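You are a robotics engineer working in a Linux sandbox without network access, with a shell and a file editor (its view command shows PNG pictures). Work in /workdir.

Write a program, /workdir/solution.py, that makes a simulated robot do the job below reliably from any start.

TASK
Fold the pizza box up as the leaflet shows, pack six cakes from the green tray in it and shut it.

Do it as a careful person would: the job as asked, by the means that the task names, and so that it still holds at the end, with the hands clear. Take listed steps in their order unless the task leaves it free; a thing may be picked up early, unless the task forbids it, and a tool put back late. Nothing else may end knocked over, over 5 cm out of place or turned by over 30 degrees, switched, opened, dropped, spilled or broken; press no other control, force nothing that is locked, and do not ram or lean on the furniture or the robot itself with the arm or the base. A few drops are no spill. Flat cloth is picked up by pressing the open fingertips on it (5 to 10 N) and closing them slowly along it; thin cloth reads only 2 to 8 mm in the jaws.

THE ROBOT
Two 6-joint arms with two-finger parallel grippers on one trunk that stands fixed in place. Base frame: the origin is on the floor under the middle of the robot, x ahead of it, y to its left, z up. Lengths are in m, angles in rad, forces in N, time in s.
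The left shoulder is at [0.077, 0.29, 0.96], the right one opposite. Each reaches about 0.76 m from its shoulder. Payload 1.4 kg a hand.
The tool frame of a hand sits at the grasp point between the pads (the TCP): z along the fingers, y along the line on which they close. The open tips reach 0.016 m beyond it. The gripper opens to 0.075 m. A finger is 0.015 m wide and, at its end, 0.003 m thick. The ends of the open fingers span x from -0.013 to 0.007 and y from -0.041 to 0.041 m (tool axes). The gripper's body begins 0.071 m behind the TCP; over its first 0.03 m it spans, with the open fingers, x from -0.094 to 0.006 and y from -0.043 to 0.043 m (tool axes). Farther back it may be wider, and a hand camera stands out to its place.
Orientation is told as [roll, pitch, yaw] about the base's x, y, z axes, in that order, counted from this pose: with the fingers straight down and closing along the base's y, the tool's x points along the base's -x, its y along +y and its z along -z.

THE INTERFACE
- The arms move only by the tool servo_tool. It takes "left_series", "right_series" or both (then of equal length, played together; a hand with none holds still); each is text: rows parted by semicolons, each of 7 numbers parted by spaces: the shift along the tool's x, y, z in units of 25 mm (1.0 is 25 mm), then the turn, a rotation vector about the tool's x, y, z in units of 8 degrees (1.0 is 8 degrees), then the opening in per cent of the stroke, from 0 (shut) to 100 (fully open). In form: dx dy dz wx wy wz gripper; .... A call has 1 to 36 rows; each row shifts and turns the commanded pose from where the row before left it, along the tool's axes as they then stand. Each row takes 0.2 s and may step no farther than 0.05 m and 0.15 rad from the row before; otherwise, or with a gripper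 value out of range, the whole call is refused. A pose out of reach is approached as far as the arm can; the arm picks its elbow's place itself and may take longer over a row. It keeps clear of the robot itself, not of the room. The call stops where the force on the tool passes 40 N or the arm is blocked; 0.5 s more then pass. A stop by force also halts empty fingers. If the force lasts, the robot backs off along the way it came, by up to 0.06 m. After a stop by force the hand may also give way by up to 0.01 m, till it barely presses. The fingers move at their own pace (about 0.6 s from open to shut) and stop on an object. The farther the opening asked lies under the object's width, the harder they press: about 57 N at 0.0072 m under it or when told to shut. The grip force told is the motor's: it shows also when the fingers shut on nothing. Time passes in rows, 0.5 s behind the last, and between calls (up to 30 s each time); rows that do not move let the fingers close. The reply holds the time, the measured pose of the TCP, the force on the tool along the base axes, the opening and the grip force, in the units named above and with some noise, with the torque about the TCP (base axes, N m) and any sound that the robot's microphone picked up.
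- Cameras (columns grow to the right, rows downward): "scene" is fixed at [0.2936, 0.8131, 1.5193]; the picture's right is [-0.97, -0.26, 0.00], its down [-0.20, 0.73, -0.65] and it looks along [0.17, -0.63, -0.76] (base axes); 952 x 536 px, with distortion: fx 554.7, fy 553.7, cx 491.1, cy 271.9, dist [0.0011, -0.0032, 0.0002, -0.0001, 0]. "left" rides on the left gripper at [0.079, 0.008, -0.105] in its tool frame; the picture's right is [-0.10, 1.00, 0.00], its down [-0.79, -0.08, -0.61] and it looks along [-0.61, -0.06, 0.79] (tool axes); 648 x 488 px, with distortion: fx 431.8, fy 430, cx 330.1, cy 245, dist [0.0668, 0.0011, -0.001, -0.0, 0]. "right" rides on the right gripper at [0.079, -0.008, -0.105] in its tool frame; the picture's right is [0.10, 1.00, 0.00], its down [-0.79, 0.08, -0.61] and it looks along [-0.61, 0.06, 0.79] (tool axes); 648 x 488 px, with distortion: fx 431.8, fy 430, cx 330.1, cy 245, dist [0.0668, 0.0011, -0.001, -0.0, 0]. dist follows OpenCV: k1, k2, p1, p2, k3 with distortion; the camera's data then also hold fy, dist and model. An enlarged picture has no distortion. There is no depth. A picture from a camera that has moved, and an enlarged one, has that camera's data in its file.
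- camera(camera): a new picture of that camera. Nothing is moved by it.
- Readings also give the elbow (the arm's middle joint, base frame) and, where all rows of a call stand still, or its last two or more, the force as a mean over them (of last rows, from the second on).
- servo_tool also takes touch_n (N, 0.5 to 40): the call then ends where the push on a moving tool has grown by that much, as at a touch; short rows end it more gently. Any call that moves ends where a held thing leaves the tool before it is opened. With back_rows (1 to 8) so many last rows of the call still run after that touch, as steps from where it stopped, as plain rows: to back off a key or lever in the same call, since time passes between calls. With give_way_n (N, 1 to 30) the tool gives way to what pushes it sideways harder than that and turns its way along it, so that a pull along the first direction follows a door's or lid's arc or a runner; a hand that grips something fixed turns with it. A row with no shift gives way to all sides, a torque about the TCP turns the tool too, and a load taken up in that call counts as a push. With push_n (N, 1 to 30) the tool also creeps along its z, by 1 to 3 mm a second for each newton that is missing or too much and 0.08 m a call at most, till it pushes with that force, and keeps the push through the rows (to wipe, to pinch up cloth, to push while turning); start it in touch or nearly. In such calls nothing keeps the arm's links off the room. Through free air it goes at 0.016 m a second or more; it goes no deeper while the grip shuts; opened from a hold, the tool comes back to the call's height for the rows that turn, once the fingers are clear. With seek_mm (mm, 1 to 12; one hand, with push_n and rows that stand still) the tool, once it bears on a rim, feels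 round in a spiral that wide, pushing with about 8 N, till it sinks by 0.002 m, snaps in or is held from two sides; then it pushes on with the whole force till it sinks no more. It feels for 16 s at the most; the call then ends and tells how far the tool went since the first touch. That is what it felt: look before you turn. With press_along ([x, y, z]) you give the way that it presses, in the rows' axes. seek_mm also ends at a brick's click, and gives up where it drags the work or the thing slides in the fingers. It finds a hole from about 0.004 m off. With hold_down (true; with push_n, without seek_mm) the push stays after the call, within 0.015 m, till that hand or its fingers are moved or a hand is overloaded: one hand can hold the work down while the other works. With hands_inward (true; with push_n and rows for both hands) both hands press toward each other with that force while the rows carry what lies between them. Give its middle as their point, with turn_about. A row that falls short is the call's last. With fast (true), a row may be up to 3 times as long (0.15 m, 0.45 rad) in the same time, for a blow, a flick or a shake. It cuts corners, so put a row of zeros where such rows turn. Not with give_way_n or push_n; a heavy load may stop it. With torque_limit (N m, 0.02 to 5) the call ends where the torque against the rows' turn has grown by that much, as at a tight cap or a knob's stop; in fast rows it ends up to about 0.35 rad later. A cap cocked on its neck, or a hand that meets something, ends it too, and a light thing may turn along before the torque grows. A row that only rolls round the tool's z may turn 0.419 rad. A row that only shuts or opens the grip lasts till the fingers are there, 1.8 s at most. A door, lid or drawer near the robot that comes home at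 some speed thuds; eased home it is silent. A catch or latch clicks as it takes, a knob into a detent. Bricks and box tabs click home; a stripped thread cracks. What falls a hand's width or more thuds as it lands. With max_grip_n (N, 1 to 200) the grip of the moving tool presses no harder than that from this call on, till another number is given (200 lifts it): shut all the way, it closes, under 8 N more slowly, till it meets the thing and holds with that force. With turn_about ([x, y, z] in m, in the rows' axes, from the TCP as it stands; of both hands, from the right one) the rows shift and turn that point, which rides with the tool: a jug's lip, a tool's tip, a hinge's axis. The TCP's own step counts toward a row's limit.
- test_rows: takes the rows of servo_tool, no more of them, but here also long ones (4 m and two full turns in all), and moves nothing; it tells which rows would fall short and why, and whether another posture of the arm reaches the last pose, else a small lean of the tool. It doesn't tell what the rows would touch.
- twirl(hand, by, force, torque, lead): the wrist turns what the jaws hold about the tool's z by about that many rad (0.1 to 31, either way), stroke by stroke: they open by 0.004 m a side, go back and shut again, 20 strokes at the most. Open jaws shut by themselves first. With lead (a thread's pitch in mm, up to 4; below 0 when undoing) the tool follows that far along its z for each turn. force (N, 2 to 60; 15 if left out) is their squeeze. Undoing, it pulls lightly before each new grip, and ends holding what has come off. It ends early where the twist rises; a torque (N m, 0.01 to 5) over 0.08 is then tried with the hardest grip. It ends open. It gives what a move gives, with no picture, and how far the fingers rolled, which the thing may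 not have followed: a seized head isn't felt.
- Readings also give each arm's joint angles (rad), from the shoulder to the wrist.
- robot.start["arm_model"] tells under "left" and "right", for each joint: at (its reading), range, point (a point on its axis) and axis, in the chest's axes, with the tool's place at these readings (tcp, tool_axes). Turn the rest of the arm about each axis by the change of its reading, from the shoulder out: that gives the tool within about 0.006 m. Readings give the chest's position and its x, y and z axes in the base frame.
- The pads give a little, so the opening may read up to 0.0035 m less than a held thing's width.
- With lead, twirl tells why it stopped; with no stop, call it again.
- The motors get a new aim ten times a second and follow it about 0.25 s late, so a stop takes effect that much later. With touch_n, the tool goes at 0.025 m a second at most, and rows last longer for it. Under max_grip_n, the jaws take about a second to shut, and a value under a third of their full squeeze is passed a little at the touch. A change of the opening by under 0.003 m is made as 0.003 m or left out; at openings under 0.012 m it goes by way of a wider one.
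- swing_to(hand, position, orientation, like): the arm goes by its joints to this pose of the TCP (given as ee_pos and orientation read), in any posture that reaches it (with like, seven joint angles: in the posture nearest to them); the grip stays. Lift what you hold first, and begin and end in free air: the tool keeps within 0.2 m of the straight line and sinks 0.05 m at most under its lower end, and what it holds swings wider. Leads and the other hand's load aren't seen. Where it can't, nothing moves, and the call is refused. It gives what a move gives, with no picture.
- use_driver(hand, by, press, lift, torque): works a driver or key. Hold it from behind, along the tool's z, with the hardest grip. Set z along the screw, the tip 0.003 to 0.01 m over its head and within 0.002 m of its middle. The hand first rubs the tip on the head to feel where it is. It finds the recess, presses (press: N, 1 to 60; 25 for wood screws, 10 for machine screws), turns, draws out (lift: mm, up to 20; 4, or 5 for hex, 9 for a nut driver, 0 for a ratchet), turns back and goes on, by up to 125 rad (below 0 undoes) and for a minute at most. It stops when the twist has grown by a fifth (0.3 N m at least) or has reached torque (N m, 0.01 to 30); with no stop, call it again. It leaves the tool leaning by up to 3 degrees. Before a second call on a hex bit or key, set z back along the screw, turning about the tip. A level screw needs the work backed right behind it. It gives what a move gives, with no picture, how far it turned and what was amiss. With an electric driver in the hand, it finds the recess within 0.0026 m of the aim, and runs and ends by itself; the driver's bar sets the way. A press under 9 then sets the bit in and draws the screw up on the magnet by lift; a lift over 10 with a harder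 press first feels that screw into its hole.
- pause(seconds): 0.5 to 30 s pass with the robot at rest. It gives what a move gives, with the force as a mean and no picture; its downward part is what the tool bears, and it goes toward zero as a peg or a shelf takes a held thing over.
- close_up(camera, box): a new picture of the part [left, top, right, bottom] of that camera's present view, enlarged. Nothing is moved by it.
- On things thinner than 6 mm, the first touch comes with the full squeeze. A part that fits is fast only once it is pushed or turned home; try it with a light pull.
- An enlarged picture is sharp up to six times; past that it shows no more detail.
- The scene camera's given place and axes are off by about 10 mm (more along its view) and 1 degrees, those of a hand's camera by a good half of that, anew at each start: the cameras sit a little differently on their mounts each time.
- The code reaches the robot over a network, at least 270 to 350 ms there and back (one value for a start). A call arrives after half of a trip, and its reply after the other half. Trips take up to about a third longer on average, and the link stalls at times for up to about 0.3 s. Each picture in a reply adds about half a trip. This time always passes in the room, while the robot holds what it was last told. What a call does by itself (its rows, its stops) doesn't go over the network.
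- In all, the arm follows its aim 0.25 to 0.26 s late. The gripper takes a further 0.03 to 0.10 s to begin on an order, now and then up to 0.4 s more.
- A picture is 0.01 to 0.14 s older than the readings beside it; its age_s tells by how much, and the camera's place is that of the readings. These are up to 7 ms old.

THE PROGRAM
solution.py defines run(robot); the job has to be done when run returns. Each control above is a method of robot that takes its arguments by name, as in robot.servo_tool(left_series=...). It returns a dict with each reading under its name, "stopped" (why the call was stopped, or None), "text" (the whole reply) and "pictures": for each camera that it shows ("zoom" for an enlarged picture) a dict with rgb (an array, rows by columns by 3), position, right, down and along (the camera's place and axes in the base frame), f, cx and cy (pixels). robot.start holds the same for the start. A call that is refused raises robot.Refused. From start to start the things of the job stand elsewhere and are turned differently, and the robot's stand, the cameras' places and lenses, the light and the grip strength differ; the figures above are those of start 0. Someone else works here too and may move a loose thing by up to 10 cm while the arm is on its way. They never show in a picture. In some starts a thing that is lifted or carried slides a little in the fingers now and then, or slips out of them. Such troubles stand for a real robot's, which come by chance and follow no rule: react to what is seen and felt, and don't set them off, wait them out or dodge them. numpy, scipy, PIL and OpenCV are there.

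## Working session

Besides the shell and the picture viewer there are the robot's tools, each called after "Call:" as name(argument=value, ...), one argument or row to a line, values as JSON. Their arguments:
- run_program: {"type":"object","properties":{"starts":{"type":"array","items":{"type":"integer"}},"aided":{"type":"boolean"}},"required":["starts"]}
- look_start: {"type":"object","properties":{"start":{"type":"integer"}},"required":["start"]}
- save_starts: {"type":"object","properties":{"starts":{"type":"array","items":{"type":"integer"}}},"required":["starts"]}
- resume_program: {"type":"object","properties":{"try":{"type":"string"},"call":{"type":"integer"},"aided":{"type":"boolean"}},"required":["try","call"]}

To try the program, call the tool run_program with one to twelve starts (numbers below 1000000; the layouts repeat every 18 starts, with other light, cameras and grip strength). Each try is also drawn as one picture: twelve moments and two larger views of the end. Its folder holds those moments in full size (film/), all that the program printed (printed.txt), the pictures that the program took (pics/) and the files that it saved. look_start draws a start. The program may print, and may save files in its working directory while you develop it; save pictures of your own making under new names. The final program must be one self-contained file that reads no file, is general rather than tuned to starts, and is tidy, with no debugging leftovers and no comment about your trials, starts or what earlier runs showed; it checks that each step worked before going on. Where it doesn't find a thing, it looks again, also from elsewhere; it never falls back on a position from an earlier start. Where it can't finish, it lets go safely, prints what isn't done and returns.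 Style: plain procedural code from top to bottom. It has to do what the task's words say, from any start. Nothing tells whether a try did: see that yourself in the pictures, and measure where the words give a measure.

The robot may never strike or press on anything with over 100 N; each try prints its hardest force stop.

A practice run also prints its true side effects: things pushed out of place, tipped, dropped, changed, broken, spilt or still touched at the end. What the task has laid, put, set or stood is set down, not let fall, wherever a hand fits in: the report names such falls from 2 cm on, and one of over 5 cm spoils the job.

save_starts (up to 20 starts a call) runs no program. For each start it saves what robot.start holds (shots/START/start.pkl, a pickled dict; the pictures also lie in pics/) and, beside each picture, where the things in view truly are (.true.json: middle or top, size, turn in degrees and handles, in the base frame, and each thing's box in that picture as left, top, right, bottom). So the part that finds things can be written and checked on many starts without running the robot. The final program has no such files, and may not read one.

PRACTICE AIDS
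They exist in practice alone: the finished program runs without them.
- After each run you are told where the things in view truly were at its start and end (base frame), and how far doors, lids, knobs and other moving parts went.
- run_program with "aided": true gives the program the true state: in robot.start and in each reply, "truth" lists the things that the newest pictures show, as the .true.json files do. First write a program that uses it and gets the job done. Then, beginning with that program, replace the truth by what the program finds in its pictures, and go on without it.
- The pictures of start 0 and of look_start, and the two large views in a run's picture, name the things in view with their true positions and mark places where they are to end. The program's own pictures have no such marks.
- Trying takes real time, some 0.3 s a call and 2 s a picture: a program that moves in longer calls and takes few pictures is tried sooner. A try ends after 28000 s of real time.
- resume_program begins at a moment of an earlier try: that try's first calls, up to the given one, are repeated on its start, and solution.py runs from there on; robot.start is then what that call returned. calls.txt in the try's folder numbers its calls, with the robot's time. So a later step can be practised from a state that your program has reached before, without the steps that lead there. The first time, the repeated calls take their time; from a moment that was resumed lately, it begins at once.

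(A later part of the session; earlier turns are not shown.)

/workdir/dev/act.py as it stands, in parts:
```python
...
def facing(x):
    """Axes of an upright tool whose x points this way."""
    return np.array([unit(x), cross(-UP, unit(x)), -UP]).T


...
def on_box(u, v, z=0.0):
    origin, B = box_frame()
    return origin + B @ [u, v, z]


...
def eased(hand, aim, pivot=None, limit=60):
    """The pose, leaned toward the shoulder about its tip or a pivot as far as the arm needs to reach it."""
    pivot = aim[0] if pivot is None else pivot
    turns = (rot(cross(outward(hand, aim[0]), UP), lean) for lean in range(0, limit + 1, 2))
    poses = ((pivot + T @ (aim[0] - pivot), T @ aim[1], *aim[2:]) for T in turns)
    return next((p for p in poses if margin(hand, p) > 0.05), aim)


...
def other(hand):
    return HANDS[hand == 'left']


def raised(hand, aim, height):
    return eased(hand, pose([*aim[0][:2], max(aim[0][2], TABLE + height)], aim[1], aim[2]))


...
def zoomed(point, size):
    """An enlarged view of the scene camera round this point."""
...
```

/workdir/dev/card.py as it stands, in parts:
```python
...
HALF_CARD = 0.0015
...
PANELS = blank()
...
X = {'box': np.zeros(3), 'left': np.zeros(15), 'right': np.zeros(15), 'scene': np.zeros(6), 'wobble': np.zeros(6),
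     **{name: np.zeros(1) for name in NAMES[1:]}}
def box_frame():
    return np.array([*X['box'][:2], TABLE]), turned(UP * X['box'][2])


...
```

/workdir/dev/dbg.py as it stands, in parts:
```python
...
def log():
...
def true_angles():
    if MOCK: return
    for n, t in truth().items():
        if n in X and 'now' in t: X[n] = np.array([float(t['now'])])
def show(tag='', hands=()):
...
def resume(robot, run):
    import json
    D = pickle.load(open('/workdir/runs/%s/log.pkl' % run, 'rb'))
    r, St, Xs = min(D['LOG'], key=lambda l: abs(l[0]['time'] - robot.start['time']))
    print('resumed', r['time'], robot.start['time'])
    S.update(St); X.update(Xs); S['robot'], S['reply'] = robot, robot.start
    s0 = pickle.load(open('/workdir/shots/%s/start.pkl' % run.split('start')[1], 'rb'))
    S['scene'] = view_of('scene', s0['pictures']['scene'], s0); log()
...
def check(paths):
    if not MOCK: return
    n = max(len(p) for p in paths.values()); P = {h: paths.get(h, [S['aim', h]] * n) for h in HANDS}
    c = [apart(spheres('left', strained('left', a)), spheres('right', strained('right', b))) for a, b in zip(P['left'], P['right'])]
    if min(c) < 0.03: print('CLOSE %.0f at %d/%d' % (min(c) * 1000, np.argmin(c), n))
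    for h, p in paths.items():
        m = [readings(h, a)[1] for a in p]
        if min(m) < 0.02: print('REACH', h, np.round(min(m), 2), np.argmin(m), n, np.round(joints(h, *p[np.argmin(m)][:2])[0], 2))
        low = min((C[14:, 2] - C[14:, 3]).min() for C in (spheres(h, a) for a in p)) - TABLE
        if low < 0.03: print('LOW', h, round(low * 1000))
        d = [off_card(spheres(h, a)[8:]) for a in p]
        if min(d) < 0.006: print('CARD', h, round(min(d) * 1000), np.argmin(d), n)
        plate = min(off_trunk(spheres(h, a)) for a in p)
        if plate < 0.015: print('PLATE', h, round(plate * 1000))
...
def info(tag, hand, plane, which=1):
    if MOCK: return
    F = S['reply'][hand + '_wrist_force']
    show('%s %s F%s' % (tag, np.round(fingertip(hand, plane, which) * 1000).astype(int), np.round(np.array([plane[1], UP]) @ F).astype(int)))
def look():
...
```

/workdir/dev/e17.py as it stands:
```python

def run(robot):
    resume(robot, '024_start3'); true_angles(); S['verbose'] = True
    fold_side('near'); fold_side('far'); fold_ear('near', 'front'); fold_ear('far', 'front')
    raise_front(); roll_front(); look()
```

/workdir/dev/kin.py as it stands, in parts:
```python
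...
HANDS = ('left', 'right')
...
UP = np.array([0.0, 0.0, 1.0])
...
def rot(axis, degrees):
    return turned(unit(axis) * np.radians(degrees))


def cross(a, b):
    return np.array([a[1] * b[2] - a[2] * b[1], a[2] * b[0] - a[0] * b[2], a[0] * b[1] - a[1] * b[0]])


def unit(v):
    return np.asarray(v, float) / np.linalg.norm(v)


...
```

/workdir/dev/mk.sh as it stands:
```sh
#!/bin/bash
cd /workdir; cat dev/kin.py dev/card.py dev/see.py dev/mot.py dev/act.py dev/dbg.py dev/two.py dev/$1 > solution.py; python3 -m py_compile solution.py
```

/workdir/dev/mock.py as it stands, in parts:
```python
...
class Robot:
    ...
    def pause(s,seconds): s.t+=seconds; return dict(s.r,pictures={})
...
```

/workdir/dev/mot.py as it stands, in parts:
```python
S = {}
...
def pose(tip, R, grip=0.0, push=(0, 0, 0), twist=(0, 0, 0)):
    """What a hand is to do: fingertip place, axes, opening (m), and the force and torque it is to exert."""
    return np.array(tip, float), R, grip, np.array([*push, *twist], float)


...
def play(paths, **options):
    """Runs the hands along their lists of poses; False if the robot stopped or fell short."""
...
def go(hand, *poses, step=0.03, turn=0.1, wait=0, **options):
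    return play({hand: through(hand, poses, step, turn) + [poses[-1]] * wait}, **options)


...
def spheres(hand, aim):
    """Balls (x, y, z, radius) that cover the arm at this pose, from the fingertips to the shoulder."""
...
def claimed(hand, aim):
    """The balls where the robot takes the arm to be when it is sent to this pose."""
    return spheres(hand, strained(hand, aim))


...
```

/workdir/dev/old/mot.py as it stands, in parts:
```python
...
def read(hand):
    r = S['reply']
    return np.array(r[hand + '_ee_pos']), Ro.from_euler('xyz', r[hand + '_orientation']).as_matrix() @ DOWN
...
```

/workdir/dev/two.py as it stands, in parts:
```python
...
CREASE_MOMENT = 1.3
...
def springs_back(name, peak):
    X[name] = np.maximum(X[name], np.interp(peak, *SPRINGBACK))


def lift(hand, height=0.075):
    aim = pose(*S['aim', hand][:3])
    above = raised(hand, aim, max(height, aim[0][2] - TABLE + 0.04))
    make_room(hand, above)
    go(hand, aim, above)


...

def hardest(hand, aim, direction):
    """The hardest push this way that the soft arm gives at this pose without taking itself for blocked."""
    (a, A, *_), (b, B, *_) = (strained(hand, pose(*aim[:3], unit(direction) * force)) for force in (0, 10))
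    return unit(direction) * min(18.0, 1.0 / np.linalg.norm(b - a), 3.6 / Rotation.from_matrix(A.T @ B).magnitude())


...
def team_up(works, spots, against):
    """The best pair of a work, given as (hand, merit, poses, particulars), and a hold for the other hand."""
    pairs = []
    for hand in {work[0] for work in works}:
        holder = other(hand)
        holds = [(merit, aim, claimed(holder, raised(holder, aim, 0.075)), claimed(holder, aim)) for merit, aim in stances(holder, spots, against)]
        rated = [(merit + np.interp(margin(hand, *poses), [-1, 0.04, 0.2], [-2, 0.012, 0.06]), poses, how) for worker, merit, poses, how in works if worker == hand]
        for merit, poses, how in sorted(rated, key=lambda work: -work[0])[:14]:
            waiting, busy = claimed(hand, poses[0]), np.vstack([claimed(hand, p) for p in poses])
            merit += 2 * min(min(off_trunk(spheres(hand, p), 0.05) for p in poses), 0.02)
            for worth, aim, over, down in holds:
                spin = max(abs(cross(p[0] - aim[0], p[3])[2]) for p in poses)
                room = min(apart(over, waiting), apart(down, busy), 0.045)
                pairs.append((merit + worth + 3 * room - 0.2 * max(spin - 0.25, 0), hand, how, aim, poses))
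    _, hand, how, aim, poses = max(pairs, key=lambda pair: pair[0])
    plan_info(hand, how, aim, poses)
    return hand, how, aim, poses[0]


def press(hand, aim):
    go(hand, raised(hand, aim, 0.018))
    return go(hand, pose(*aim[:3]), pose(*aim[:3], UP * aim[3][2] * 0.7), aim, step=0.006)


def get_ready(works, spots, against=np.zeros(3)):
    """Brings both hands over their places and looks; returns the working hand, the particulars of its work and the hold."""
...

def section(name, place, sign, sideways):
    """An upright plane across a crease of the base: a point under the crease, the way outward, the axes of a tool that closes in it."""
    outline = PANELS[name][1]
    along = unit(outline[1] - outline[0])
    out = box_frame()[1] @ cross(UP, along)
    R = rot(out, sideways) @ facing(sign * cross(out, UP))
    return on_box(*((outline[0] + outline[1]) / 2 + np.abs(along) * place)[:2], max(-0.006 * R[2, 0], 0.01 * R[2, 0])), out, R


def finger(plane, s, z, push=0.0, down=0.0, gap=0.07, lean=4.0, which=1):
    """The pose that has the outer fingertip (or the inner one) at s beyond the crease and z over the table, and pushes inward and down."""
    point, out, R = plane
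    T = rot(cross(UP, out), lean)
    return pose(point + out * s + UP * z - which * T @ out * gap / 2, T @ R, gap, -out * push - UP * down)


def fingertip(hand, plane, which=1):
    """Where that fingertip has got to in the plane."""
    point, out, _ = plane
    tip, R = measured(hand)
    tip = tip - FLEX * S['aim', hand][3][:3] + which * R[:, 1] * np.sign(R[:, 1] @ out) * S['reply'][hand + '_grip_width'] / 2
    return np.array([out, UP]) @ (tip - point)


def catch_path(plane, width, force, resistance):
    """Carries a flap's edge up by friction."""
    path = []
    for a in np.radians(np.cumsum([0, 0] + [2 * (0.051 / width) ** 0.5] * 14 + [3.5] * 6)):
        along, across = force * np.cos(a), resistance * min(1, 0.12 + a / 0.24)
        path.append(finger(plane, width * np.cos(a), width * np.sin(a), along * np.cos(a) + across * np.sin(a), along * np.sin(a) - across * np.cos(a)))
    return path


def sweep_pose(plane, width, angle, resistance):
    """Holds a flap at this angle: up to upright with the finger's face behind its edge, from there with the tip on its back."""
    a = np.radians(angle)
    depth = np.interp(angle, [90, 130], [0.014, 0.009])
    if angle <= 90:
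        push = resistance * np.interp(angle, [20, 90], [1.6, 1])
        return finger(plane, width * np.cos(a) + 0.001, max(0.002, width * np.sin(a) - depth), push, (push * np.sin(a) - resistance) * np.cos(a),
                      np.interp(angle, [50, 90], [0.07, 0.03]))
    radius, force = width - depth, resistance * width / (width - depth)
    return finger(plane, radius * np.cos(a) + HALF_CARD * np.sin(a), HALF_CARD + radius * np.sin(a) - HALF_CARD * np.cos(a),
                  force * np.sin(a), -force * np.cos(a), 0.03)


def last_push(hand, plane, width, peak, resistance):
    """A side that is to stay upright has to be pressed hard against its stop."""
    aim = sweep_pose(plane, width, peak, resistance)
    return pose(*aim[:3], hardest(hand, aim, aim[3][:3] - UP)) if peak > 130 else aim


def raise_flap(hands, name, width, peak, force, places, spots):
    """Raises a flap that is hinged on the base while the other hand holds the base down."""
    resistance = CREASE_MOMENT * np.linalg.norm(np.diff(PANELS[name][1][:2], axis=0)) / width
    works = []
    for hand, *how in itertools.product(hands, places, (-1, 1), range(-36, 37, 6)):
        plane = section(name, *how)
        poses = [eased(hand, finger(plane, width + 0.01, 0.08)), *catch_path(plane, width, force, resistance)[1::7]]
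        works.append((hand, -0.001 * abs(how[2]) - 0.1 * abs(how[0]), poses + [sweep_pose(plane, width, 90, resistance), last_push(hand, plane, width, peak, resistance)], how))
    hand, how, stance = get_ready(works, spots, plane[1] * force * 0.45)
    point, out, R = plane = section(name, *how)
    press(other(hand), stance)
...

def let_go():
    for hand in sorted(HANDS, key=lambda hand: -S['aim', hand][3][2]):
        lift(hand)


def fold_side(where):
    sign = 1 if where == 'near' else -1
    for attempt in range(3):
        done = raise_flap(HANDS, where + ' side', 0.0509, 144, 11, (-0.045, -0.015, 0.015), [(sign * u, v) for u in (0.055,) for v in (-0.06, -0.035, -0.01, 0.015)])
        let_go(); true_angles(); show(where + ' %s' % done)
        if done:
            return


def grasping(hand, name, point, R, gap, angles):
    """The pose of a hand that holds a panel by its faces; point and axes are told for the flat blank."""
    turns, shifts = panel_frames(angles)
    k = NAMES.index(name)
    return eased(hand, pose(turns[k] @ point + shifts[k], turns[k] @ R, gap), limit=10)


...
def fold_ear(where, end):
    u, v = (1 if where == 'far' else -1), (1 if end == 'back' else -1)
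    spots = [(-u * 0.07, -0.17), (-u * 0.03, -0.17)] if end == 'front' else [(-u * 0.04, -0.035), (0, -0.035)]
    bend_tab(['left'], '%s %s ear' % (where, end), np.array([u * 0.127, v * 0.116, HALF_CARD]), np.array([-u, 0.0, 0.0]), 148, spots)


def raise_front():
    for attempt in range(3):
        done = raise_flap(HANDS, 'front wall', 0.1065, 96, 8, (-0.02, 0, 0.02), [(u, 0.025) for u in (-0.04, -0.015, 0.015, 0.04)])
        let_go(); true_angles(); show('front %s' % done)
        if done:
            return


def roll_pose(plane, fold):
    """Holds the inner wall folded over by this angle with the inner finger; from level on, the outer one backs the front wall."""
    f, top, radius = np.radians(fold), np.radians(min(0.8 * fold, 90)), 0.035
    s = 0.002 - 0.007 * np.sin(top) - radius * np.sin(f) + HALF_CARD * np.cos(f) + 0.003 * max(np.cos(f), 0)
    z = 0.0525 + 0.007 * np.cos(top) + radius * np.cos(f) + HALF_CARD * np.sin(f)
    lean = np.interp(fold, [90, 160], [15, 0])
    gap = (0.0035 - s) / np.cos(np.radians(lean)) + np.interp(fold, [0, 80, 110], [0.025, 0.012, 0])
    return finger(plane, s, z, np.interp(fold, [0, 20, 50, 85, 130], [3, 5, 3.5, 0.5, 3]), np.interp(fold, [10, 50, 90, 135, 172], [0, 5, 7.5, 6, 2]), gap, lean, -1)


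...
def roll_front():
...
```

```bash
cd /workdir && ls dev/old; for r in 027 028 029 030 031 032; do echo == $r; grep -v '^  File\|^    \|Traceback\|resumed\|taken' runs/${r}_start3/printed.txt | cut -c1-170 | head -12; done
```

```text
calib.py
calib2.py
dbg.py
e1.py
e10.py
e11.py
e12.py
e13.py
e14.py
e15.py
e2.py
e3.py
e4.py
e5.py
e6.py
e7.py
e8.py
e9.py
fitf.py
fitk.py
geo.py
kin.py
lay.py
mot.py
off.py
sheet.py
two_v1.py
two_v2.py
util.py
== 027
carried [-51.  42.] [-7. 31.] F[2. 0.] t=149 box [0.417, 0.233] 7.0/0 
off [17. 35.] [62. 28.] F[-1. -1.] t=151 box [0.417, 0.233] 7.0/0 
over [-38.  43.] [-13.  39.] F[1. 1.] t=155 box [0.417, 0.233] 7.0/0 
off [ 1. 62.] [36. 57.] F[-3. -1.] t=156 box [0.417, 0.233] 7.0/0 
look [411.3 229.3   6.4] 0.95 t=166 box [0.417, 0.233] 7.0/0 
carried [-4. 24.] [42. 19.] F[11. -2.] t=189 box [0.411, 0.237] 9.0/0 FS=22
off [18. 43.] [63. 37.] F[-5.  0.] t=191 box [0.41, 0.237] 9.0/0 FS=5
  >> stopped in row 6 (left hand): the force on the tool passed its limit at 40 N (the readings are from after the stop); the commanded pose is now the measured one
over [9. 7.] [53. -0.] F[-3.  1.] t=193 box [0.41, 0.238] 9.0/0 FS=5
off [ 1. 65.] [35. 60.] F[-5. -2.] t=195 box [0.394, 0.24] 8.0/0 FS=5
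look [389.4 236.5   7. ] 0.99 t=206 box [0.394, 0.24] 8.0/0 FS=5
look [389.9 237.4   7.3] 0.98 t=209 box [0.394, 0.24] 8.0/0 FS=5
== 028
N 4 L 8 -24 p 3 | 47.1,3.9 A0.3 > 47.0,4.1 A0.2 > 45.7,6.4 A0.4 > 45.7,6.6 A0.9
N 6 L 8 -24 p 3 | 45.5,4.0 A0.8 > 45.5,4.0 A0.8 > 44.6,7.0 A1.8 > 44.6,7.1 A2.1
N 9 L 8 -24 p 3 | 44.2,4.2 A1.0 > 44.1,4.2 A1.0 > 42.6,7.5 A2.4 > 42.8,8.8 A4.1
N 4 L 3 -24 p 3 | 47.3,3.2 A1.1 > 47.1,3.2 A1.0 > 45.7,5.1 A1.1 > 45.7,5.5 A1.6
N 6 L 3 -24 p 3 | 45.6,3.3 A1.2 > 45.7,3.1 A1.2 > 44.6,7.4 A3.7 > 44.6,7.3 A3.9
N 9 L 3 -24 p 3 | 44.4,3.4 A0.9 > 44.4,3.3 A0.9 > 43.1,8.8 A4.7 > 43.0,8.6 A4.8
N 4 L 16 -24 p 3 | 47.2,4.8 A-0.0 > 47.2,4.8 A-0.0 > 46.1,8.1 A1.2 > 46.0,8.4 A1.5
N 6 L 16 -24 p 3 | 46.1,4.9 A0.9 > 46.2,4.9 A0.9 > 45.1,7.3 A1.0 > 45.0,8.5 A2.7
N 9 L 16 -24 p 3 | 44.4,5.1 A0.3 > 44.4,5.0 A0.3 > 43.2,7.5 A0.4 > 43.1,7.7 A0.9
N 4 L 8 -14 p 3 | 48.6,2.8 A1.0 > 48.6,2.9 A1.0 > 45.5,6.0 A2.6 > 45.3,6.7 A3.0
N 6 L 8 -14 p 3 | 45.1,3.1 A0.2 > 45.1,3.2 A0.2 > 44.1,6.6 A2.9 > 44.0,7.5 A3.4
N 9 L 8 -14 p 3 | 43.6,3.0 A0.5 > 43.6,3.0 A0.5 > 42.4,4.9 A0.6 > 42.7,5.6 A1.1
== 029
hold left [75.  0.  3.] [-0.04  0.83  1.56  0.75  0.   -1.64] apart 48 margin 0.48
edge [-6. 10.] [45.  5.] F[12.  5.] t=147 box [0.416, 0.234] 7.0/0 
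carried [-42.  43.] [ 7. 35.] F[2. 0.] t=150 box [0.417, 0.233] 7.0/0 
reached 155 [-67.  31.] [-37.  27.] F[2. 0.] t=154 box [0.417, 0.233] 7.0/0 
rest [-24.  44.] [20. 40.] F[-2. -1.] t=156 box [0.417, 0.233] 7.0/0 
look [411.5 229.1   6.5] 0.98 t=169 box [0.417, 0.233] 7.0/0 
hold right [-50. -40.   3.] [ 1.02  1.13  1.01  0.75 -0.26  1.76] apart 49 margin 0.24
edge [-1.  4.] [49. -1.] F[12.  1.] t=189 box [0.417, 0.233] 7.0/0 
carried [-54.  27.] [-6. 14.] F[ 4. -2.] t=192 box [0.416, 0.234] 7.0/0 FS=1
reached 166 [-76.  22.] [-47.  16.] F[ 3. -0.] t=196 box [0.416, 0.234] 7.0/0 FS=1
rest [-24.  45.] [21. 40.] F[-2.  0.] t=198 box [0.416, 0.234] 7.0/0 FS=1
look [412.3 230.2   6.9] 0.97 t=212 box [0.416, 0.234] 7.0/0 FS=1
== 030
hold left [75.  0.  3.] [-0.18  1.    1.23  0.91  0.    0.32] apart 50 margin 0.48
  >> right hand out of reach, approached as far as the arm can: row 14 (row 14: the arm would meet the other arm; short by 0.01 m and 0.035 rad)
  >> right hand out of reach, approached as far as the arm can: row 1 (row 1: the arm would meet the other arm; short by 0.024 m and 0.07 rad)
  >> right hand out of reach, approached as far as the arm can: row 1 (row 1: the arm would meet the other arm; short by 0.01 m and 0.017 rad)
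  >> right hand out of reach, approached as far as the arm can: row 1 (row 1: the arm would meet the other arm; short by 0.009 m and 0.017 rad)
  >> right hand out of reach, approached as far as the arm can: row 1 (row 1: the arm would meet the other arm; short by 0.046 m and 0.14 rad)
  >> right hand out of reach, approached as far as the arm can: row 1 (row 1: the arm would meet the other arm; short by 0.043 m and 0.14 rad)
  >> right hand out of reach, approached as far as the arm can: row 1 (row 1: the arm would meet the other arm; short by 0.043 m and 0.14 rad)
  >> right hand out of reach, approached as far as the arm can: row 1 (row 1: the arm would meet the other arm; short by 0.043 m and 0.14 rad)
  >> right hand out of reach, approached as far as the arm can: row 1 (row 1: the arm would meet the other arm; short by 0.041 m and 0.14 rad)
  >> right hand out of reach, approached as far as the arm can: row 1 (row 1: the arm would meet the other arm; short by 0.041 m and 0.14 rad)
  >> right hand out of reach, approached as far as the arm can: row 1 (row 1: the arm would meet the other arm; short by 0.042 m and 0.14 rad)
== 031
N 9 L 6 -24 0.003 1 | z0 3.8 s 44.9 z 4.3 A0.3: 0.5/0.4 1.4/0.9 1.6/1.0 1.7/1.0 2.1/1.1 2.4/1.2 3.1/2.2 4.7/3.9 6.1/5.3 8.0/7.6 9.4/9.1 12.3/12.0
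N 6 L 6 -24 0.003 1 | z0 3.9 s 46.0 z 4.0 A-0.0: 1.2/0.0 1.2/0.1 2.3/1.5 3.9/2.8 4.0/2.8 4.3/3.1 4.5/3.2 5.5/4.2 7.8/6.6 16.3/0.3 OFF
N 9 L 6 -24 0.014 1 | z0 3.7 s 44.6 z 4.2 A0.2: 1.7/1.1 7.0/6.0 36.6/0.0 OFF
N 9 L 3 -24 0.003 1 | z0 3.0 s 44.2 z 3.8 A-0.0: 0.7/0.0 1.1/0.0 1.5/0.1 1.4/0.1 2.1/0.3 2.0/0.4 3.3/2.1 5.1/4.1 7.0/6.0 8.4/7.4 10.5/9.7 11.8/11.1
N 9 L 12 -24 0.003 1 | z0 4.4 s 44.0 z 4.9 A-0.0: 0.7/0.0 2.4/1.2 2.4/1.5 3.1/2.1 4.2/3.2 4.7/3.4 4.8/3.6 5.6/4.4 6.9/6.1 9.4/8.5 10.5/9.6 33.3/0.0 OFF
N 9 L 6 -24 0.002 6 | z0 3.6 s 43.4 z 4.6 A-0.0: 3.2/2.4 5.5/4.5 12.0/11.1
N 12 L 6 -24 0.003 1 | z0 3.5 s 41.8 z 4.3 A0.0: 0.4/0.1 0.7/0.1 0.9/0.1 1.2/0.2 1.5/0.2 1.7/0.3 2.4/0.9 4.0/2.8 5.6/4.4 7.6/6.4 9.6/9.0 10.6/9.9
N 9 L 1 -24 0.003 1 | z0 4.1 s 39.9 z 3.9 A0.0: 0.5/0.0 1.5/0.2 1.9/0.2 1.7/0.3 2.0/0.4 2.3/0.5 4.5/2.0 13.7/1.1 OFF
end t=295 box [0.422, 0.23] 10.0/0 NS=1
== 032
  >> stopped in row 3 (right hand): the arm was blocked (hand on something outside); the commanded pose is now the measured one
N 13 1.5 | 63,5.2/0.4 58,-1.8/0.4 | 44,5.2/-0.1 44,-1.8/0.1 | 44,6.4/-0.1 44,0.4/0.1 | 57,5.7/0.0 61,3.7/0.1 | -61,35.5/-0.0 -63,16.1/-0.0 | 43,6.6/-0.0 43,8.1/-0.0
 t=151 box [0.446, 0.247] 10.0/0 
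  >> left hand out of reach, approached as far as the arm can: row 9 (row 9: joint 4 at its end (1 is at the shoulder); short by 0.005 m and 0.035 rad)
N 16 1.5 | 46,4.7/-0.0 38,1.2/0.0 | -77,38.3/0.1 -93,4.7/0.3 | -88,57.9/0.1 -96,5.1/0.3 | 42,6.9/0.1 42,2.5/0.3
 t=164 box [0.468, 0.247] 12.0/0 
N 13 3 | 45,4.8/0.1 48,0.5/0.3 | -56,28.0/0.1 -37,2.0/0.3 | -66,46.0/0.1 -65,5.3/0.3 | 38,6.8/0.2 43,2.1/0.3
 t=175 box [0.464, 0.239] 13.0/0 
N 10 1.5 | 46,4.6/0.2 50,0.2/0.3 | -3,6.5/0.2 10,1.3/0.4 | -43,40.5/0.1 -41,3.4/0.4 | 42,6.6/0.1 43,2.0/0.5
 t=188 box [0.473, 0.241] 12.0/0 FFE=1
N 13 2 | 45,4.7/0.1 46,0.5/0.5 | -56,26.1/0.1 -42,2.2/0.5 | -65,38.1/0.1 -58,3.4/0.5 | -65,47.3/0.1 -68,4.2/0.5 | -60,42.2/0.1 -75,4.0/0.5 | -56,39.1/0.1 -83,4.7/0.5 | -5
 t=206 box [0.404, 0.239] 7.0/0 
```

```bash
cd /workdir && cp dev/two.py dev/old/two_v3.py && python3 - <<'E'
s=open('dev/two.py').read()
a=s.index('def section('); b=s.index('def finger(')
s=s[:a]+'''def section(name, place, sign, sideways, way=1):
    """An upright plane across a crease of the base: a point under the crease, the way outward, the axes of a tool that closes in it."""
    outline = PANELS[name][1]
    along = unit(outline[1] - outline[0])
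    out = box_frame()[1] @ cross(UP, along) * way
    R = rot(out, sideways) @ facing(sign * cross(out, UP))
    return on_box(*((outline[0] + outline[1]) / 2 + np.abs(along) * place)[:2], max(-0.006 * R[2, 0], 0.01 * R[2, 0])), out, R


'''+s[b:]
a=s.index('def catch_path('); b=s.index('def sweep_pose(')
s=s[:a]+'''def catch_path(plane, width, force, resistance):
    """Carries an edge up by friction till the crease has given way."""
    path = []
    for a in np.radians(28) * np.linspace(0, 1, 21) ** 1.3:
        along, across = force * np.cos(a), resistance * min(1, 0.12 + a / 0.24)
        path.append(finger(plane, width * np.cos(a), width * np.sin(a), along * np.cos(a) + across * np.sin(a), along * np.sin(a) - across * np.cos(a)))
    return path


def feel_table(hand, plane, s):
    """Sets the outer finger on the table and returns the plane with the height that it felt."""
    go(hand, finger(plane, s, 0.015))
    go(hand, finger(plane, s, 0), finger(plane, s, 0, 0, 4), step=0.006, wait=1); info('table', hand, plane)
    return plane[0] + UP * np.clip(fingertip(hand, plane)[1], -0.006, 0.008), *plane[1:]


def break_crease(name, width, way, force, places, spots):
    """Lifts the edge that lies this far from a crease, outward or across the base, while the other hand holds the card down beyond it."""
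    resistance = CREASE_MOMENT * np.linalg.norm(np.diff(PANELS[name][1][:2], axis=0)) / width + 0.2
    works = []
    for hand, *how in itertools.product(HANDS, places, (-1, 1), range(-36, 37, 6), [way]):
        plane = section(name, *how)
        works.append((hand, -0.001 * abs(how[2]) - 0.1 * abs(how[0]), [eased(hand, finger(plane, width + 0.01, 0.08)), *catch_path(plane, width, force, resistance)[::10]], how))
    hand, how, stance = get_ready(works, spots, plane[1] * force * 0.45)
    press(other(hand), stance)
    point, out, R = plane = feel_table(hand, section(name, *how), width + 0.01)
    go(hand, finger(plane, width, 0, 3, 2), finger(plane, width, 0, force, 2), step=0.005, wait=2); info('edge', hand, plane)
    plane = point + out * np.clip(fingertip(hand, plane)[0] - width, -0.006, 0.006), out, R
    path = catch_path(plane, width, force, resistance)
    play({hand: path}); info('carried', hand, plane)
    s, z = fingertip(hand, plane)
    if np.hypot(s, z) > width - 0.013:
        springs_back(name, np.degrees(np.arctan2(z, s)))
        play({hand: path[-2:4:-2] + [finger(plane, width + 0.012, 0.012)]})
    let_go(); true_angles(); show('broken r%.0f' % (np.hypot(s, z) * 1000))


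'''+s[b:]
a=s.index('def raise_flap('); b=s.index('def let_go(')
s=s[:a]+'''def raise_flap(name, width, peak, places, spots):
    """Raises a flap of the base whose edge is off the table while the other hand holds the base down."""
    resistance = CREASE_MOMENT * np.linalg.norm(np.diff(PANELS[name][1][:2], axis=0)) / width
    works = []
    for hand, *how in itertools.product(HANDS, places, (-1, 1), range(-36, 37, 6)):
        plane = section(name, *how)
        poses = [eased(hand, finger(plane, width + 0.01, 0.08)), *(sweep_pose(plane, width, a, resistance) for a in (10, 50, 90)), last_push(hand, plane, width, peak, resistance)]
        works.append((hand, -0.001 * abs(how[2]) - 0.1 * abs(how[0]), poses, how))
    hand, how, stance = get_ready(works, spots, plane[1] * resistance * 0.7)
    press(other(hand), stance)
    now = X[name][0]
    plane = feel_table(hand, section(name, *how), width * np.cos(np.radians(now)) + 0.01)
    go(hand, *(sweep_pose(plane, width, a, resistance * min(1, 0.1 + (a - now) / 25)) for a in np.linspace(now, peak - 6, 24)),
       last_push(hand, plane, width, peak, resistance), step=0.02, wait=3)
    if S.get('dwell'): info('first', hand, plane); go(hand, S['aim', hand], wait=S['dwell'])
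    s, z = fingertip(hand, plane)
    reached = np.degrees(np.arctan2(z - HALF_CARD, s) - HALF_CARD / width); info('reached %.0f F%.0f' % (reached, np.linalg.norm(S['aim', hand][3])), hand, plane)
    springs_back(name, reached)
    now = X[name][0]
    go(hand, *(sweep_pose(plane, width, a, resistance * k) for a, k in zip(np.linspace(reached, min(now, 90), 6), np.linspace(1, 0, 6))),
       finger(plane, width * np.cos(np.radians(now)) + 0.014, width * np.sin(np.radians(now)) - 0.008, gap=0.04)); info('off', hand, plane)
    let_go(); true_angles(); show(name)


'''+s[b:]
a=s.index('def fold_side('); b=s.index('def grasping(')
s=s[:a]+'''def break_side(where):
    sign = 1 if where == 'far' else -1
    break_crease(where + ' side', 0.2539, -1, 6, (-0.045, -0.015, 0.015), [(sign * 0.119, v) for v in (-0.06, -0.035, -0.01, 0.015)])


def fold_side(where):
    sign = 1 if where == 'near' else -1
    raise_flap(where + ' side', 0.0509, 144, (-0.045, -0.015, 0.015), [(sign * u, v) for u in (0.055,) for v in (-0.06, -0.035, -0.01, 0.015)])


'''+s[b:]
a=s.index('def raise_front('); b=s.index('def roll_pose(')
s=s[:a]+'''def raise_front():
    spots = [(u, 0.025) for u in (-0.04, -0.015, 0.015, 0.04)]
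    break_crease('front wall', 0.1065, 1, 11, (-0.02, 0, 0.02), spots)
    raise_flap('front wall', 0.1065, 96, (-0.02, 0, 0.02), spots)


'''+s[b:]
open('dev/two.py','w').write(s)
open('dev/e19.py','w').write('''

def run(robot):
    resume(robot, '024_start3'); true_angles(); S['verbose'] = True
    break_side('near'); break_side('far')
    S['dwell'] = 60; fold_side('near'); S['dwell'] = 0; fold_side('far')
    for k in range(2):
        S['reply'] = robot.pause(seconds=15); log(); zoomed(on_box(0, 0.04, 0.03), 0.2); show('later')
''')
E
sh dev/mk.sh e19.py && time python3 dev/mock.py 3 46 | grep -v '^-'
```

```text
resumed 128.9 128.9
plan left [-0.015, 1.0, 0.0, -1.0] m0.23 | hold [-119  -60] lean15 m0.30 apart53 card22 F-18
plan right [-0.045, -1.0, -30.0, -1.0] m0.34 | hold [119 -35] lean15 m0.38 apart50 card16 F-18
plan right [-0.045, -1.0, -30.0] m0.30 | hold [ 55 -35] lean30 m0.45 apart47 card15 F-18
plan left [-0.015, 1.0, -12.0] m0.30 | hold [-55 -35] lean28 m0.43 apart45 card9 F-12
mock: time 290 calls 44 pics 2
real	0m6.954s
user	0m7.025s
sys	0m0.064s
```

Call:
resume_program(
  try="024_start3",
  call=47,
  aided=true,
)

```text
start 3: the program ran to its end; ended at 307 s after 60 calls; force stops 0; side effects: none; picture: runs/040_start3/film.png
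truly, at the start (base frame, m): pizza box middle [0.435, 0.186, 0.741], turned 6.0 degrees; cake middle [0.452, -0.251, 0.758], turned -1.0 degrees; pizza box inside top [0.435, 0.188, 0.743], turned 6.0 degrees; cake middle [0.454, -0.173, 0.758], turned -1.0 degrees; cake middle [0.376, -0.093, 0.758], turned -1.0 degrees; cake middle [0.374, -0.171, 0.758], turned -1.0 degrees; cake middle [0.372, -0.249, 0.758], turned -1.0 degrees; cake middle [0.456, -0.095, 0.758], turned -1.0 degrees; green tray middle [0.414, -0.172, 0.747], turned -1.0 degrees; pizza box left front ear middle [0.32, 0.066, 0.741], turned to -0.0 degrees (shut 90.0, open 0.0); pizza box left side middle [0.308, 0.173, 0.741], turned to 0.0 degrees (shut 90.0, open 0.0); pizza box front wall middle [0.446, 0.08, 0.741], turned to -0.0 degrees (shut 90.0, open 0.0); pizza box wall top middle [0.449, 0.051, 0.741], turned to -0.0 degrees (shut 90.0, open 0.0); pizza box left back ear middle [0.297, 0.279, 0.741], turned to 0.0 degrees (shut 90.0, open 0.0); pizza box inner wall middle [0.452, 0.023, 0.741], turned to -0.0 degrees (shut 90.0, open 0.0); pizza box back wall middle [0.424, 0.293, 0.741], turned to -0.0 degrees (shut 90.0, open 0.0)
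truly, at the end (base frame, m): pizza box middle [0.409, 0.239, 0.742], turned 10.0 degrees; cake middle [0.452, -0.251, 0.758], turned -1.0 degrees; pizza box inside top [0.409, 0.24, 0.743], turned 10.0 degrees; cake middle [0.454, -0.173, 0.758], turned -1.0 degrees; cake middle [0.456, -0.095, 0.758], turned -1.0 degrees; pizza box right side middle [0.514, 0.258, 0.767], turned to 78.5 degrees (shut 90.0, open 0.0); pizza box left front ear middle [0.31, 0.12, 0.769], turned to -43.6 degrees (shut 90.0, open 0.0); pizza box left side middle [0.312, 0.221, 0.767], turned to 95.5 degrees (shut 90.0, open 0.0); pizza box right front ear middle [0.536, 0.153, 0.766], turned to -6.7 degrees (shut 90.0, open 0.0); pizza box front wall middle [0.428, 0.133, 0.742], turned to 0.1 degrees (shut 90.0, open 0.0); pizza box wall top middle [0.433, 0.105, 0.742], turned to -0.0 degrees (shut 90.0, open 0.0); pizza box right back ear middle [0.498, 0.363, 0.766], turned to -6.7 degrees (shut 90.0, open 0.0); pizza box inner wall middle [0.438, 0.077, 0.742], turned to -0.0 degrees (shut 90.0, open 0.0); pizza box left back ear middle [0.275, 0.315, 0.769], turned to -43.6 degrees (shut 90.0, open 0.0); pizza box back wall middle [0.39, 0.344, 0.741], turned to -0.0 degrees (shut 90.0, open 0.0); pizza box leaflet middle [0.732, 0.211, 0.873], turned -91.0 degrees
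truly, parts that move: pizza box left front ear turns from 90 (shut) to 0 (open) degrees: -0 at the start, -76.9 to 0.7 on the way, -43.6 at the end; pizza box left side turns from 90 (shut) to 0 (open) degrees: 0 at the start, -0.1 to 160.4 on the way, 95.5 at the end; pizza box front wall turns from 90 (shut) to 0 (open) degrees: -0 at the start, -0 to 2 on the way, 0.1 at the end; pizza box wall top turns from 90 (shut) to 0 (open) degrees: -0 at the start, -0 to -0 on the way, -0 at the end; pizza box left back ear turns from 90 (shut) to 0 (open) degrees: 0 at the start, -76.9 to 0.3 on the way, -43.6 at the end; pizza box inner wall turns from 90 (shut) to 0 (open) degrees: -0 at the start, -0 to -0 on the way, -0 at the end; pizza box back wall turns from 90 (shut) to 0 (open) degrees: -0 at the start, -0 to 7.3 on the way, -0 at the end; pizza box left lid wing turns from 90 (shut) to 0 (open) degrees: 0.1 at the start, 0.1 to 0.1 on the way, 0.1 at the end
resumed 128.9 129.3
  >> taken
plan left [-0.015, 1.0, 0.0, -1.0] m0.23 | hold [-119  -60] lean15 m0.30 apart53 card22 F-18
look [-4.6 -3.2 -0.7] [0.71 0.74] t=139 box 417,234,7/0 
table [261  -1] F[-2  6] t=148 
edge [254   0] F[9 4] t=151 
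carried [227 116] F[7 1] t=156 box 405,234,7/26 FS=5 NS=26 FW=2 BW=7
broken r254 t=163 box 416,235,7/0 FS=1 NS=6 BW=-0
plan right [-0.045, -1.0, -30.0, -1.0] m0.34 | hold [119 -35] lean15 m0.38 apart50 card16 F-18
look [-2.4 -4.8  0.4] [0.9  0.24] t=168 
table [264   2] F[0 7] t=178 
edge [254   0] F[8 2] t=180 
carried [222 111] F[ 7 -1] t=186 box 425,236,8/24 FS=24 NS=18 BW=7 FW=3
broken r248 t=193 box 416,235,8/0 FS=5 NS=10 BW=0 FW=1
plan right [-0.045, -1.0, -30.0] m0.29 | hold [ 55 -35] lean30 m0.45 apart47 card15 F-18
look [-2.7 -6.3 -1.1] [0.73 0.44] t=201 
table [60  2] F[0 8] t=211 
first [-38  25] F[ 8 14] t=218 NFE=-32 NS=148 FW=0
reached 159 F18 [-42  16] F[ 7 12] t=232 NFE=-77 NS=160 NBE=-77
off [15 38] F[-2 -1] t=236 NFE=-44 NS=96
  >> right hand out of reach, approached as far as the arm can: row 3 (row 3: the arm would meet the other arm; short by 0.013 m and 0.0 rad)
near side t=240 NBE=-44
plan left [-0.015, -1.0, -18.0] m0.21 | hold [-55 -60] lean40 m0.95 apart52 card13 F-11
look [-2.4 -3.6 -0.8] [0.49 0.78] t=251 
table [59 -1] F[0 6] t=260 
reached 150 F14 [-44  25] F[ 7 10] t=268 box 408,238,10/0 FS=144 FFE=-19 FBE=-19
off [20 44] F[-2  0] t=271 FS=78 FFE=-7 FBE=-7
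far side t=274 box 409,239,10/0 
later t=290 
later t=307
```

```bash
cd /workdir && python3 - <<'E'
s=open('dev/two.py').read()
s=s.replace("np.radians(28) * np.linspace(0, 1, 21) ** 1.3","np.radians(33) * np.linspace(0, 1, 23) ** 1.35")
s=s.replace("catch_path(plane, width, force, resistance)[::10]","catch_path(plane, width, force, resistance)[::11]")
s=s.replace("""    if S.get('dwell'): info('first', hand, plane); go(hand, S['aim', hand], wait=S['dwell'])
""","""    for _ in range(5):
        if peak > 130 and fingertip(hand, plane)[1] > 0.024:
            info('dwell', hand, plane); go(hand, S['aim', hand], wait=2)
""")
s=s.replace("""poses = [eased(hand, finger(plane, width + 0.01, 0.08)), *(sweep_pose""","""poses = [eased(hand, finger(plane, width + 0.01, 0.08)), finger(plane, 0.02, width + 0.035, gap=0.04), *(sweep_pose""")
s=s.replace("""def let_go():
    for hand in sorted(HANDS, key=lambda hand: -S['aim', hand][3][2]):
        lift(hand)
""","""def let_go():
    hands = sorted(HANDS, key=lambda hand: -S['aim', hand][3][2])
    go(hands[1], pose(*S['aim', hands[1]][:3], -UP * 3))
    for hand in hands:
        lift(hand)
""")
s=s.replace("min(18.0, 1.0 / np","min(most, 1.0 / np").replace("def hardest(hand, aim, direction):","def hardest(hand, aim, direction, most=18.0):").replace("hardest(hand, aim, aim[3][:3] - UP)","hardest(hand, aim, aim[3][:3] - UP, 16.0)")
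open('dev/two.py','w').write(s)
open('dev/e19.py','w').write('''

def run(robot):
    resume(robot, '024_start3'); true_angles(); S['verbose'] = True
    break_side('near'); break_side('far')
    fold_side('near'); fold_side('far'); fold_ear('near', 'front'); fold_ear('far', 'front')
    raise_front(); roll_front(); look()
''')
E
sh dev/mk.sh e19.py && time python3 dev/mock.py 3 46 | grep -v '^-'
```

```text
resumed 128.9 128.9
plan left [-0.015, 1.0, 0.0, -1.0] m0.23 | hold [-119  -60] lean15 m0.30 apart49 card22 F-18
plan right [-0.045, -1.0, -30.0, -1.0] m0.24 | hold [119 -35] lean15 m0.38 apart48 card16 F-18
plan right [-0.045, -1.0, -30.0] m0.30 | hold [ 55 -35] lean30 m0.45 apart47 card15 F-18
plan left [-0.015, 1.0, -12.0] m0.30 | hold [-55 -35] lean28 m0.43 apart45 card8 F-12
plan left [0.0, 0.0] m0.59 | hold [  30 -170] lean40 m0.25 apart68 card13 F-15
plan left [0.0, 0.0] m0.05 | hold [ -70 -170] lean0 m0.41 apart47 card20 F-18
CLOSE 13 at 4/5
CLOSE 13 at 0/3
plan right [-0.02, 1.0, 18.0, 1.0] m0.27 | hold [-40  25] lean21 m0.80 apart55 card15 F-18
plan right [-0.02, 1.0, 36.0] m0.21 | hold [-40  25] lean15 m0.97 apart46 card16 F-18
plan right [-0.03, 1.0, 30.0] m0.23 | hold [-50  40] lean15 m0.97 apart49 card17 F-18
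mock: time 438 calls 126 pics 0
real	0m14.510s
user	0m14.570s
sys	0m0.064s
```

```bash
cd /workdir && sed -i "s|print('CLOSE %.0f at %d/%d' % (min(c) \* 1000, np.argmin(c), n))|import traceback; print('CLOSE %.0f at %d/%d' % (min(c) * 1000, np.argmin(c), n), list(paths), [f.name for f in traceback.extract_stack()[-6:-2]])|" dev/dbg.py && sh dev/mk.sh e19.py && python3 dev/mock.py 3 46 | grep 'CLOSE'
```

```text
CLOSE 13 at 4/5 ['right'] ['fold_ear', 'bend_tab', 'let_go', 'go']
CLOSE 13 at 0/3 ['left'] ['bend_tab', 'let_go', 'lift', 'go']
```

```bash
cd /workdir && python3 - <<'E'
s=open('dev/two.py').read()
s=s.replace("claimed(holder, raised(holder, aim, 0.075)), claimed(holder, aim)) for","claimed(holder, raised(holder, aim, 0.075)), np.vstack([claimed(holder, aim), spheres(holder, aim)]))\n                 for")
open('dev/two.py','w').write(s)
E
sh dev/mk.sh e19.py && time python3 dev/mock.py 3 46 | grep -v '^-'
```

```text
resumed 128.9 128.9
plan left [-0.015, 1.0, 0.0, -1.0] m0.23 | hold [-119  -60] lean15 m0.31 apart66 card22 F-18
plan right [-0.045, -1.0, -30.0, -1.0] m0.24 | hold [119 -35] lean15 m0.38 apart48 card16 F-18
plan right [-0.015, -1.0, -36.0] m0.29 | hold [ 55 -10] lean30 m0.51 apart47 card15 F-18
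plan left [-0.015, 1.0, -12.0] m0.30 | hold [-55 -60] lean28 m0.59 apart43 card8 F-13
plan left [0.0, 0.0] m0.59 | hold [  30 -170] lean40 m0.25 apart68 card13 F-15
plan left [0.0, 0.0] m0.05 | hold [ -70 -170] lean15 m0.42 apart84 card17 F-17
plan right [-0.02, 1.0, 18.0, 1.0] m0.27 | hold [-40  25] lean21 m0.80 apart55 card15 F-18
plan right [-0.02, 1.0, 36.0] m0.21 | hold [15 25] lean30 m0.73 apart50 card15 F-18
plan right [-0.03, 1.0, 30.0] m0.23 | hold [ 0 40] lean15 m0.85 apart53 card17 F-18
mock: time 442 calls 126 pics 0
real	0m15.250s
user	0m15.409s
sys	0m0.044s
```

Call:
resume_program(
  try="024_start3",
  call=47,
  aided=true,
)

```text
start 3: the program ran to its end; ended at 473 s after 149 calls; force stops 0; side effects: none; picture: runs/041_start3/film.png
truly, at the start (base frame, m): pizza box middle [0.435, 0.186, 0.741], turned 6.0 degrees; cake middle [0.452, -0.251, 0.758], turned -1.0 degrees; pizza box inside top [0.435, 0.188, 0.743], turned 6.0 degrees; cake middle [0.454, -0.173, 0.758], turned -1.0 degrees; cake middle [0.376, -0.093, 0.758], turned -1.0 degrees; cake middle [0.374, -0.171, 0.758], turned -1.0 degrees; cake middle [0.372, -0.249, 0.758], turned -1.0 degrees; cake middle [0.456, -0.095, 0.758], turned -1.0 degrees; green tray middle [0.414, -0.172, 0.747], turned -1.0 degrees; pizza box left front ear middle [0.32, 0.066, 0.741], turned to -0.0 degrees (shut 90.0, open 0.0); pizza box left side middle [0.308, 0.173, 0.741], turned to 0.0 degrees (shut 90.0, open 0.0); pizza box front wall middle [0.446, 0.08, 0.741], turned to -0.0 degrees (shut 90.0, open 0.0); pizza box wall top middle [0.449, 0.051, 0.741], turned to -0.0 degrees (shut 90.0, open 0.0); pizza box left back ear middle [0.297, 0.279, 0.741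], turned to 0.0 degrees (shut 90.0, open 0.0); pizza box inner wall middle [0.452, 0.023, 0.741], turned to -0.0 degrees (shut 90.0, open 0.0); pizza box back wall middle [0.424, 0.293, 0.741], turned to -0.0 degrees (shut 90.0, open 0.0)
truly, at the end (base frame, m): pizza box middle [0.414, 0.24, 0.742], turned 11.0 degrees; pizza box inside top [0.414, 0.241, 0.743], turned 11.0 degrees; cake middle [0.454, -0.173, 0.758], turned -1.0 degrees; cake middle [0.372, -0.249, 0.758], turned -1.0 degrees; pizza box left side middle [0.313, 0.221, 0.767], turned to 85.7 degrees (shut 90.0, open 0.0); pizza box left back ear middle [0.279, 0.318, 0.766], turned to -32.0 degrees (shut 90.0, open 0.0); pizza box back wall middle [0.394, 0.345, 0.742], turned to 0.1 degrees (shut 90.0, open 0.0); pizza box left front ear middle [0.356, 0.143, 0.769], turned to 78.4 degrees (shut 90.0, open 0.0); pizza box right front ear middle [0.505, 0.171, 0.771], turned to 77.6 degrees (shut 90.0, open 0.0); pizza box right side middle [0.517, 0.259, 0.767], turned to 82.0 degrees (shut 90.0, open 0.0); pizza box front wall middle [0.434, 0.134, 0.742], turned to -0.0 degrees (shut 90.0, open 0.0); pizza box wall top middle [0.439, 0.106, 0.742], turned to 0.3 degrees (shut 90.0, open 0.0); pizza box right back ear middle [0.502, 0.364, 0.766], turned to -7.7 degrees (shut 90.0, open 0.0); pizza box inner wall middle [0.444, 0.078, 0.742], turned to 0.0 degrees (shut 90.0, open 0.0); pizza box lid middle [0.376, 0.445, 0.742], turned to -0.1 degrees (shut 90.0, open 0.0); pizza box left lid wing middle [0.26, 0.427, 0.742], turned to 1.2 degrees (shut 90.0, open 0.0)
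truly, parts that move: pizza box left front ear turns from 90 (shut) to 0 (open) degrees: -0 at the start, -53.5 to 146.3 on the way, 78.4 at the end; pizza box left side turns from 90 (shut) to 0 (open) degrees: 0 at the start, -0.1 to 153.8 on the way, 85.7 at the end; pizza box front wall turns from 90 (shut) to 0 (open) degrees: -0 at the start, -1.5 to 2.7 on the way, -0 at the end; pizza box wall top turns from 90 (shut) to 0 (open) degrees: -0 at the start, -0.9 to 1 on the way, 0.3 at the end; pizza box left back ear turns from 90 (shut) to 0 (open) degrees: 0 at the start, -32.1 to 0.3 on the way, -32 at the end; pizza box inner wall turns from 90 (shut) to 0 (open) degrees: -0 at the start, -1 to 1.5 on the way, 0 at the end; pizza box back wall turns from 90 (shut) to 0 (open) degrees: -0 at the start, -1.3 to 9 on the way, 0.1 at the end; pizza box left lid wing turns from 90 (shut) to 0 (open) degrees: 0.1 at the start, 0.1 to 1.4 on the way, 1.2 at the end
r245 t=195 box 415,235,8/0 FS=8 NS=13 BW=0 FW=1
plan right [-0.015, -1.0, -36.0] m0.27 | hold [ 55 -10] lean30 m0.51 apart47 card15 F-18
look [-3.9 -7.1 -0.5] [0.84 0.36] t=203 
table [62  2] F[-1  6] t=213 
dwell [-40  26] F[ 7 12] t=220 NS=146 NFE=-27
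dwell [-41  25] F[ 6 12] t=222 NS=149 NFE=-35
reached 153 F16 [-43  21] F[ 5 10] t=223 NS=154 NFE=-54
off [18 38] F[-2  0] t=227 NS=88 NFE=-32 NBE=-32
near side t=232 
plan left [-0.015, 1.0, -12.0] m0.32 | hold [-55 -60] lean40 m0.38 apart67 card8 F-10
look [-1.7 -6.1 -0.7] [0.99 0.6 ] t=245 
table [58 -2] F[1 7] t=254 box 418,237,8/0 
dwell [-36  24] F[8 9] t=262 box 414,240,10/0 FS=143 FFE=-18 FBE=-18
reached 147 F14 [-37  24] F[8 9] t=263 FFE=-22 FBE=-22
off [18 43] F[-3  0] t=266 FS=82 FFE=-8 FBE=-8
far side t=271 
plan left [0.0, 24.0] m0.39 | hold [  30 -170] lean31 m0.42 apart84 card18 F-14
look [-6.1 -6.8 -0.1] [0.46 0.56] t=287 
grip t=297  | [-123 -106   23] d[-3  0 -4] r[0 0 0] F[1 0 1] g2
peak t=307 box 413,240,10/2 NFE=146 | [-82 -44  27] d[2 5 0] r[ 2 -1 -1] F[ 0  2 -1] g2
near front ear t=317 box 413,240,10/0 NFE=78 NS=86 FW=-1
plan left [12.0, 0.0] m0.09 | hold [ -70 -170] lean21 m0.53 apart100 card15 F-17
look [-0.2 -3.8  0.5] [0.89 0.39] t=332 
grip t=342 box 414,241,11/0 FFE=4 | [ 102 -121   28] d[ 0 -1  1] r[0 0 0] F[ 4 -1  0] g2
peak t=347 FFE=145 | [ 81 -47  31] d[-2 -4  1] r[0 0 2] F[ 4 -2  2] g2
far front ear t=358 FFE=78
plan right [-0.02, 1.0, 18.0, 1.0] m0.19 | hold [-40  25] lean21 m0.80 apart53 card15 F-18
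look [-4.2 -7.4 -0.7] [0.38 0.66] t=373 
table [118  -1] F[1 7] t=383 box 414,240,11/0 
edge [105   1] F[14  2] t=385 
carried [29 60] F[0 0] t=391 FW=1
broken r66 t=396 
plan right [-0.02, 1.0, 36.0] m0.22 | hold [40 25] lean21 m1.18 apart47 card18 F-18
look [-6.2 -5.8 -0.7] [0.75 0.35] t=404 
table [118   0] F[0 7] t=414 
reached 106 F3 [-30 100] F[4 0] t=420 
off [79 75] F[-3  1] t=423 
front wall t=428 
plan right [0.0, 1.0, 36.0] m0.23 | hold [-50  40] lean21 m0.72 apart51 card15 F-18
look [-3.5 -3.8  0. ] [0.45 0.41] t=436 
behind [129   5] F[ 6 20] t=444 
roll 25 [81 55] F[ 1 -2] t=446 
roll 25 [ -8 102] F[0 1] t=448 
roll 34 [-37 101] F[2 0] t=450 
roll 47 [-39  65] F[3 0] t=451 
roll 53 [-29  29] F[3 0] t=453 
roll 47 [-21  10] F[6 5] t=455 
roll 36 [-23   6] F[4 2] t=456 
roll 23 [-32   6] F[2 0] t=458 NFE=95
roll 15 [-28   5] F[0 1] t=460 NFE=79
shut 0.0 [-21   9] F[-2 -1] t=462 
open [-17   9] F[ 0 -1] t=464 
rolled t=471 
look [-0.9 -6.  -0.3] [0.25 0.89] t=471
```

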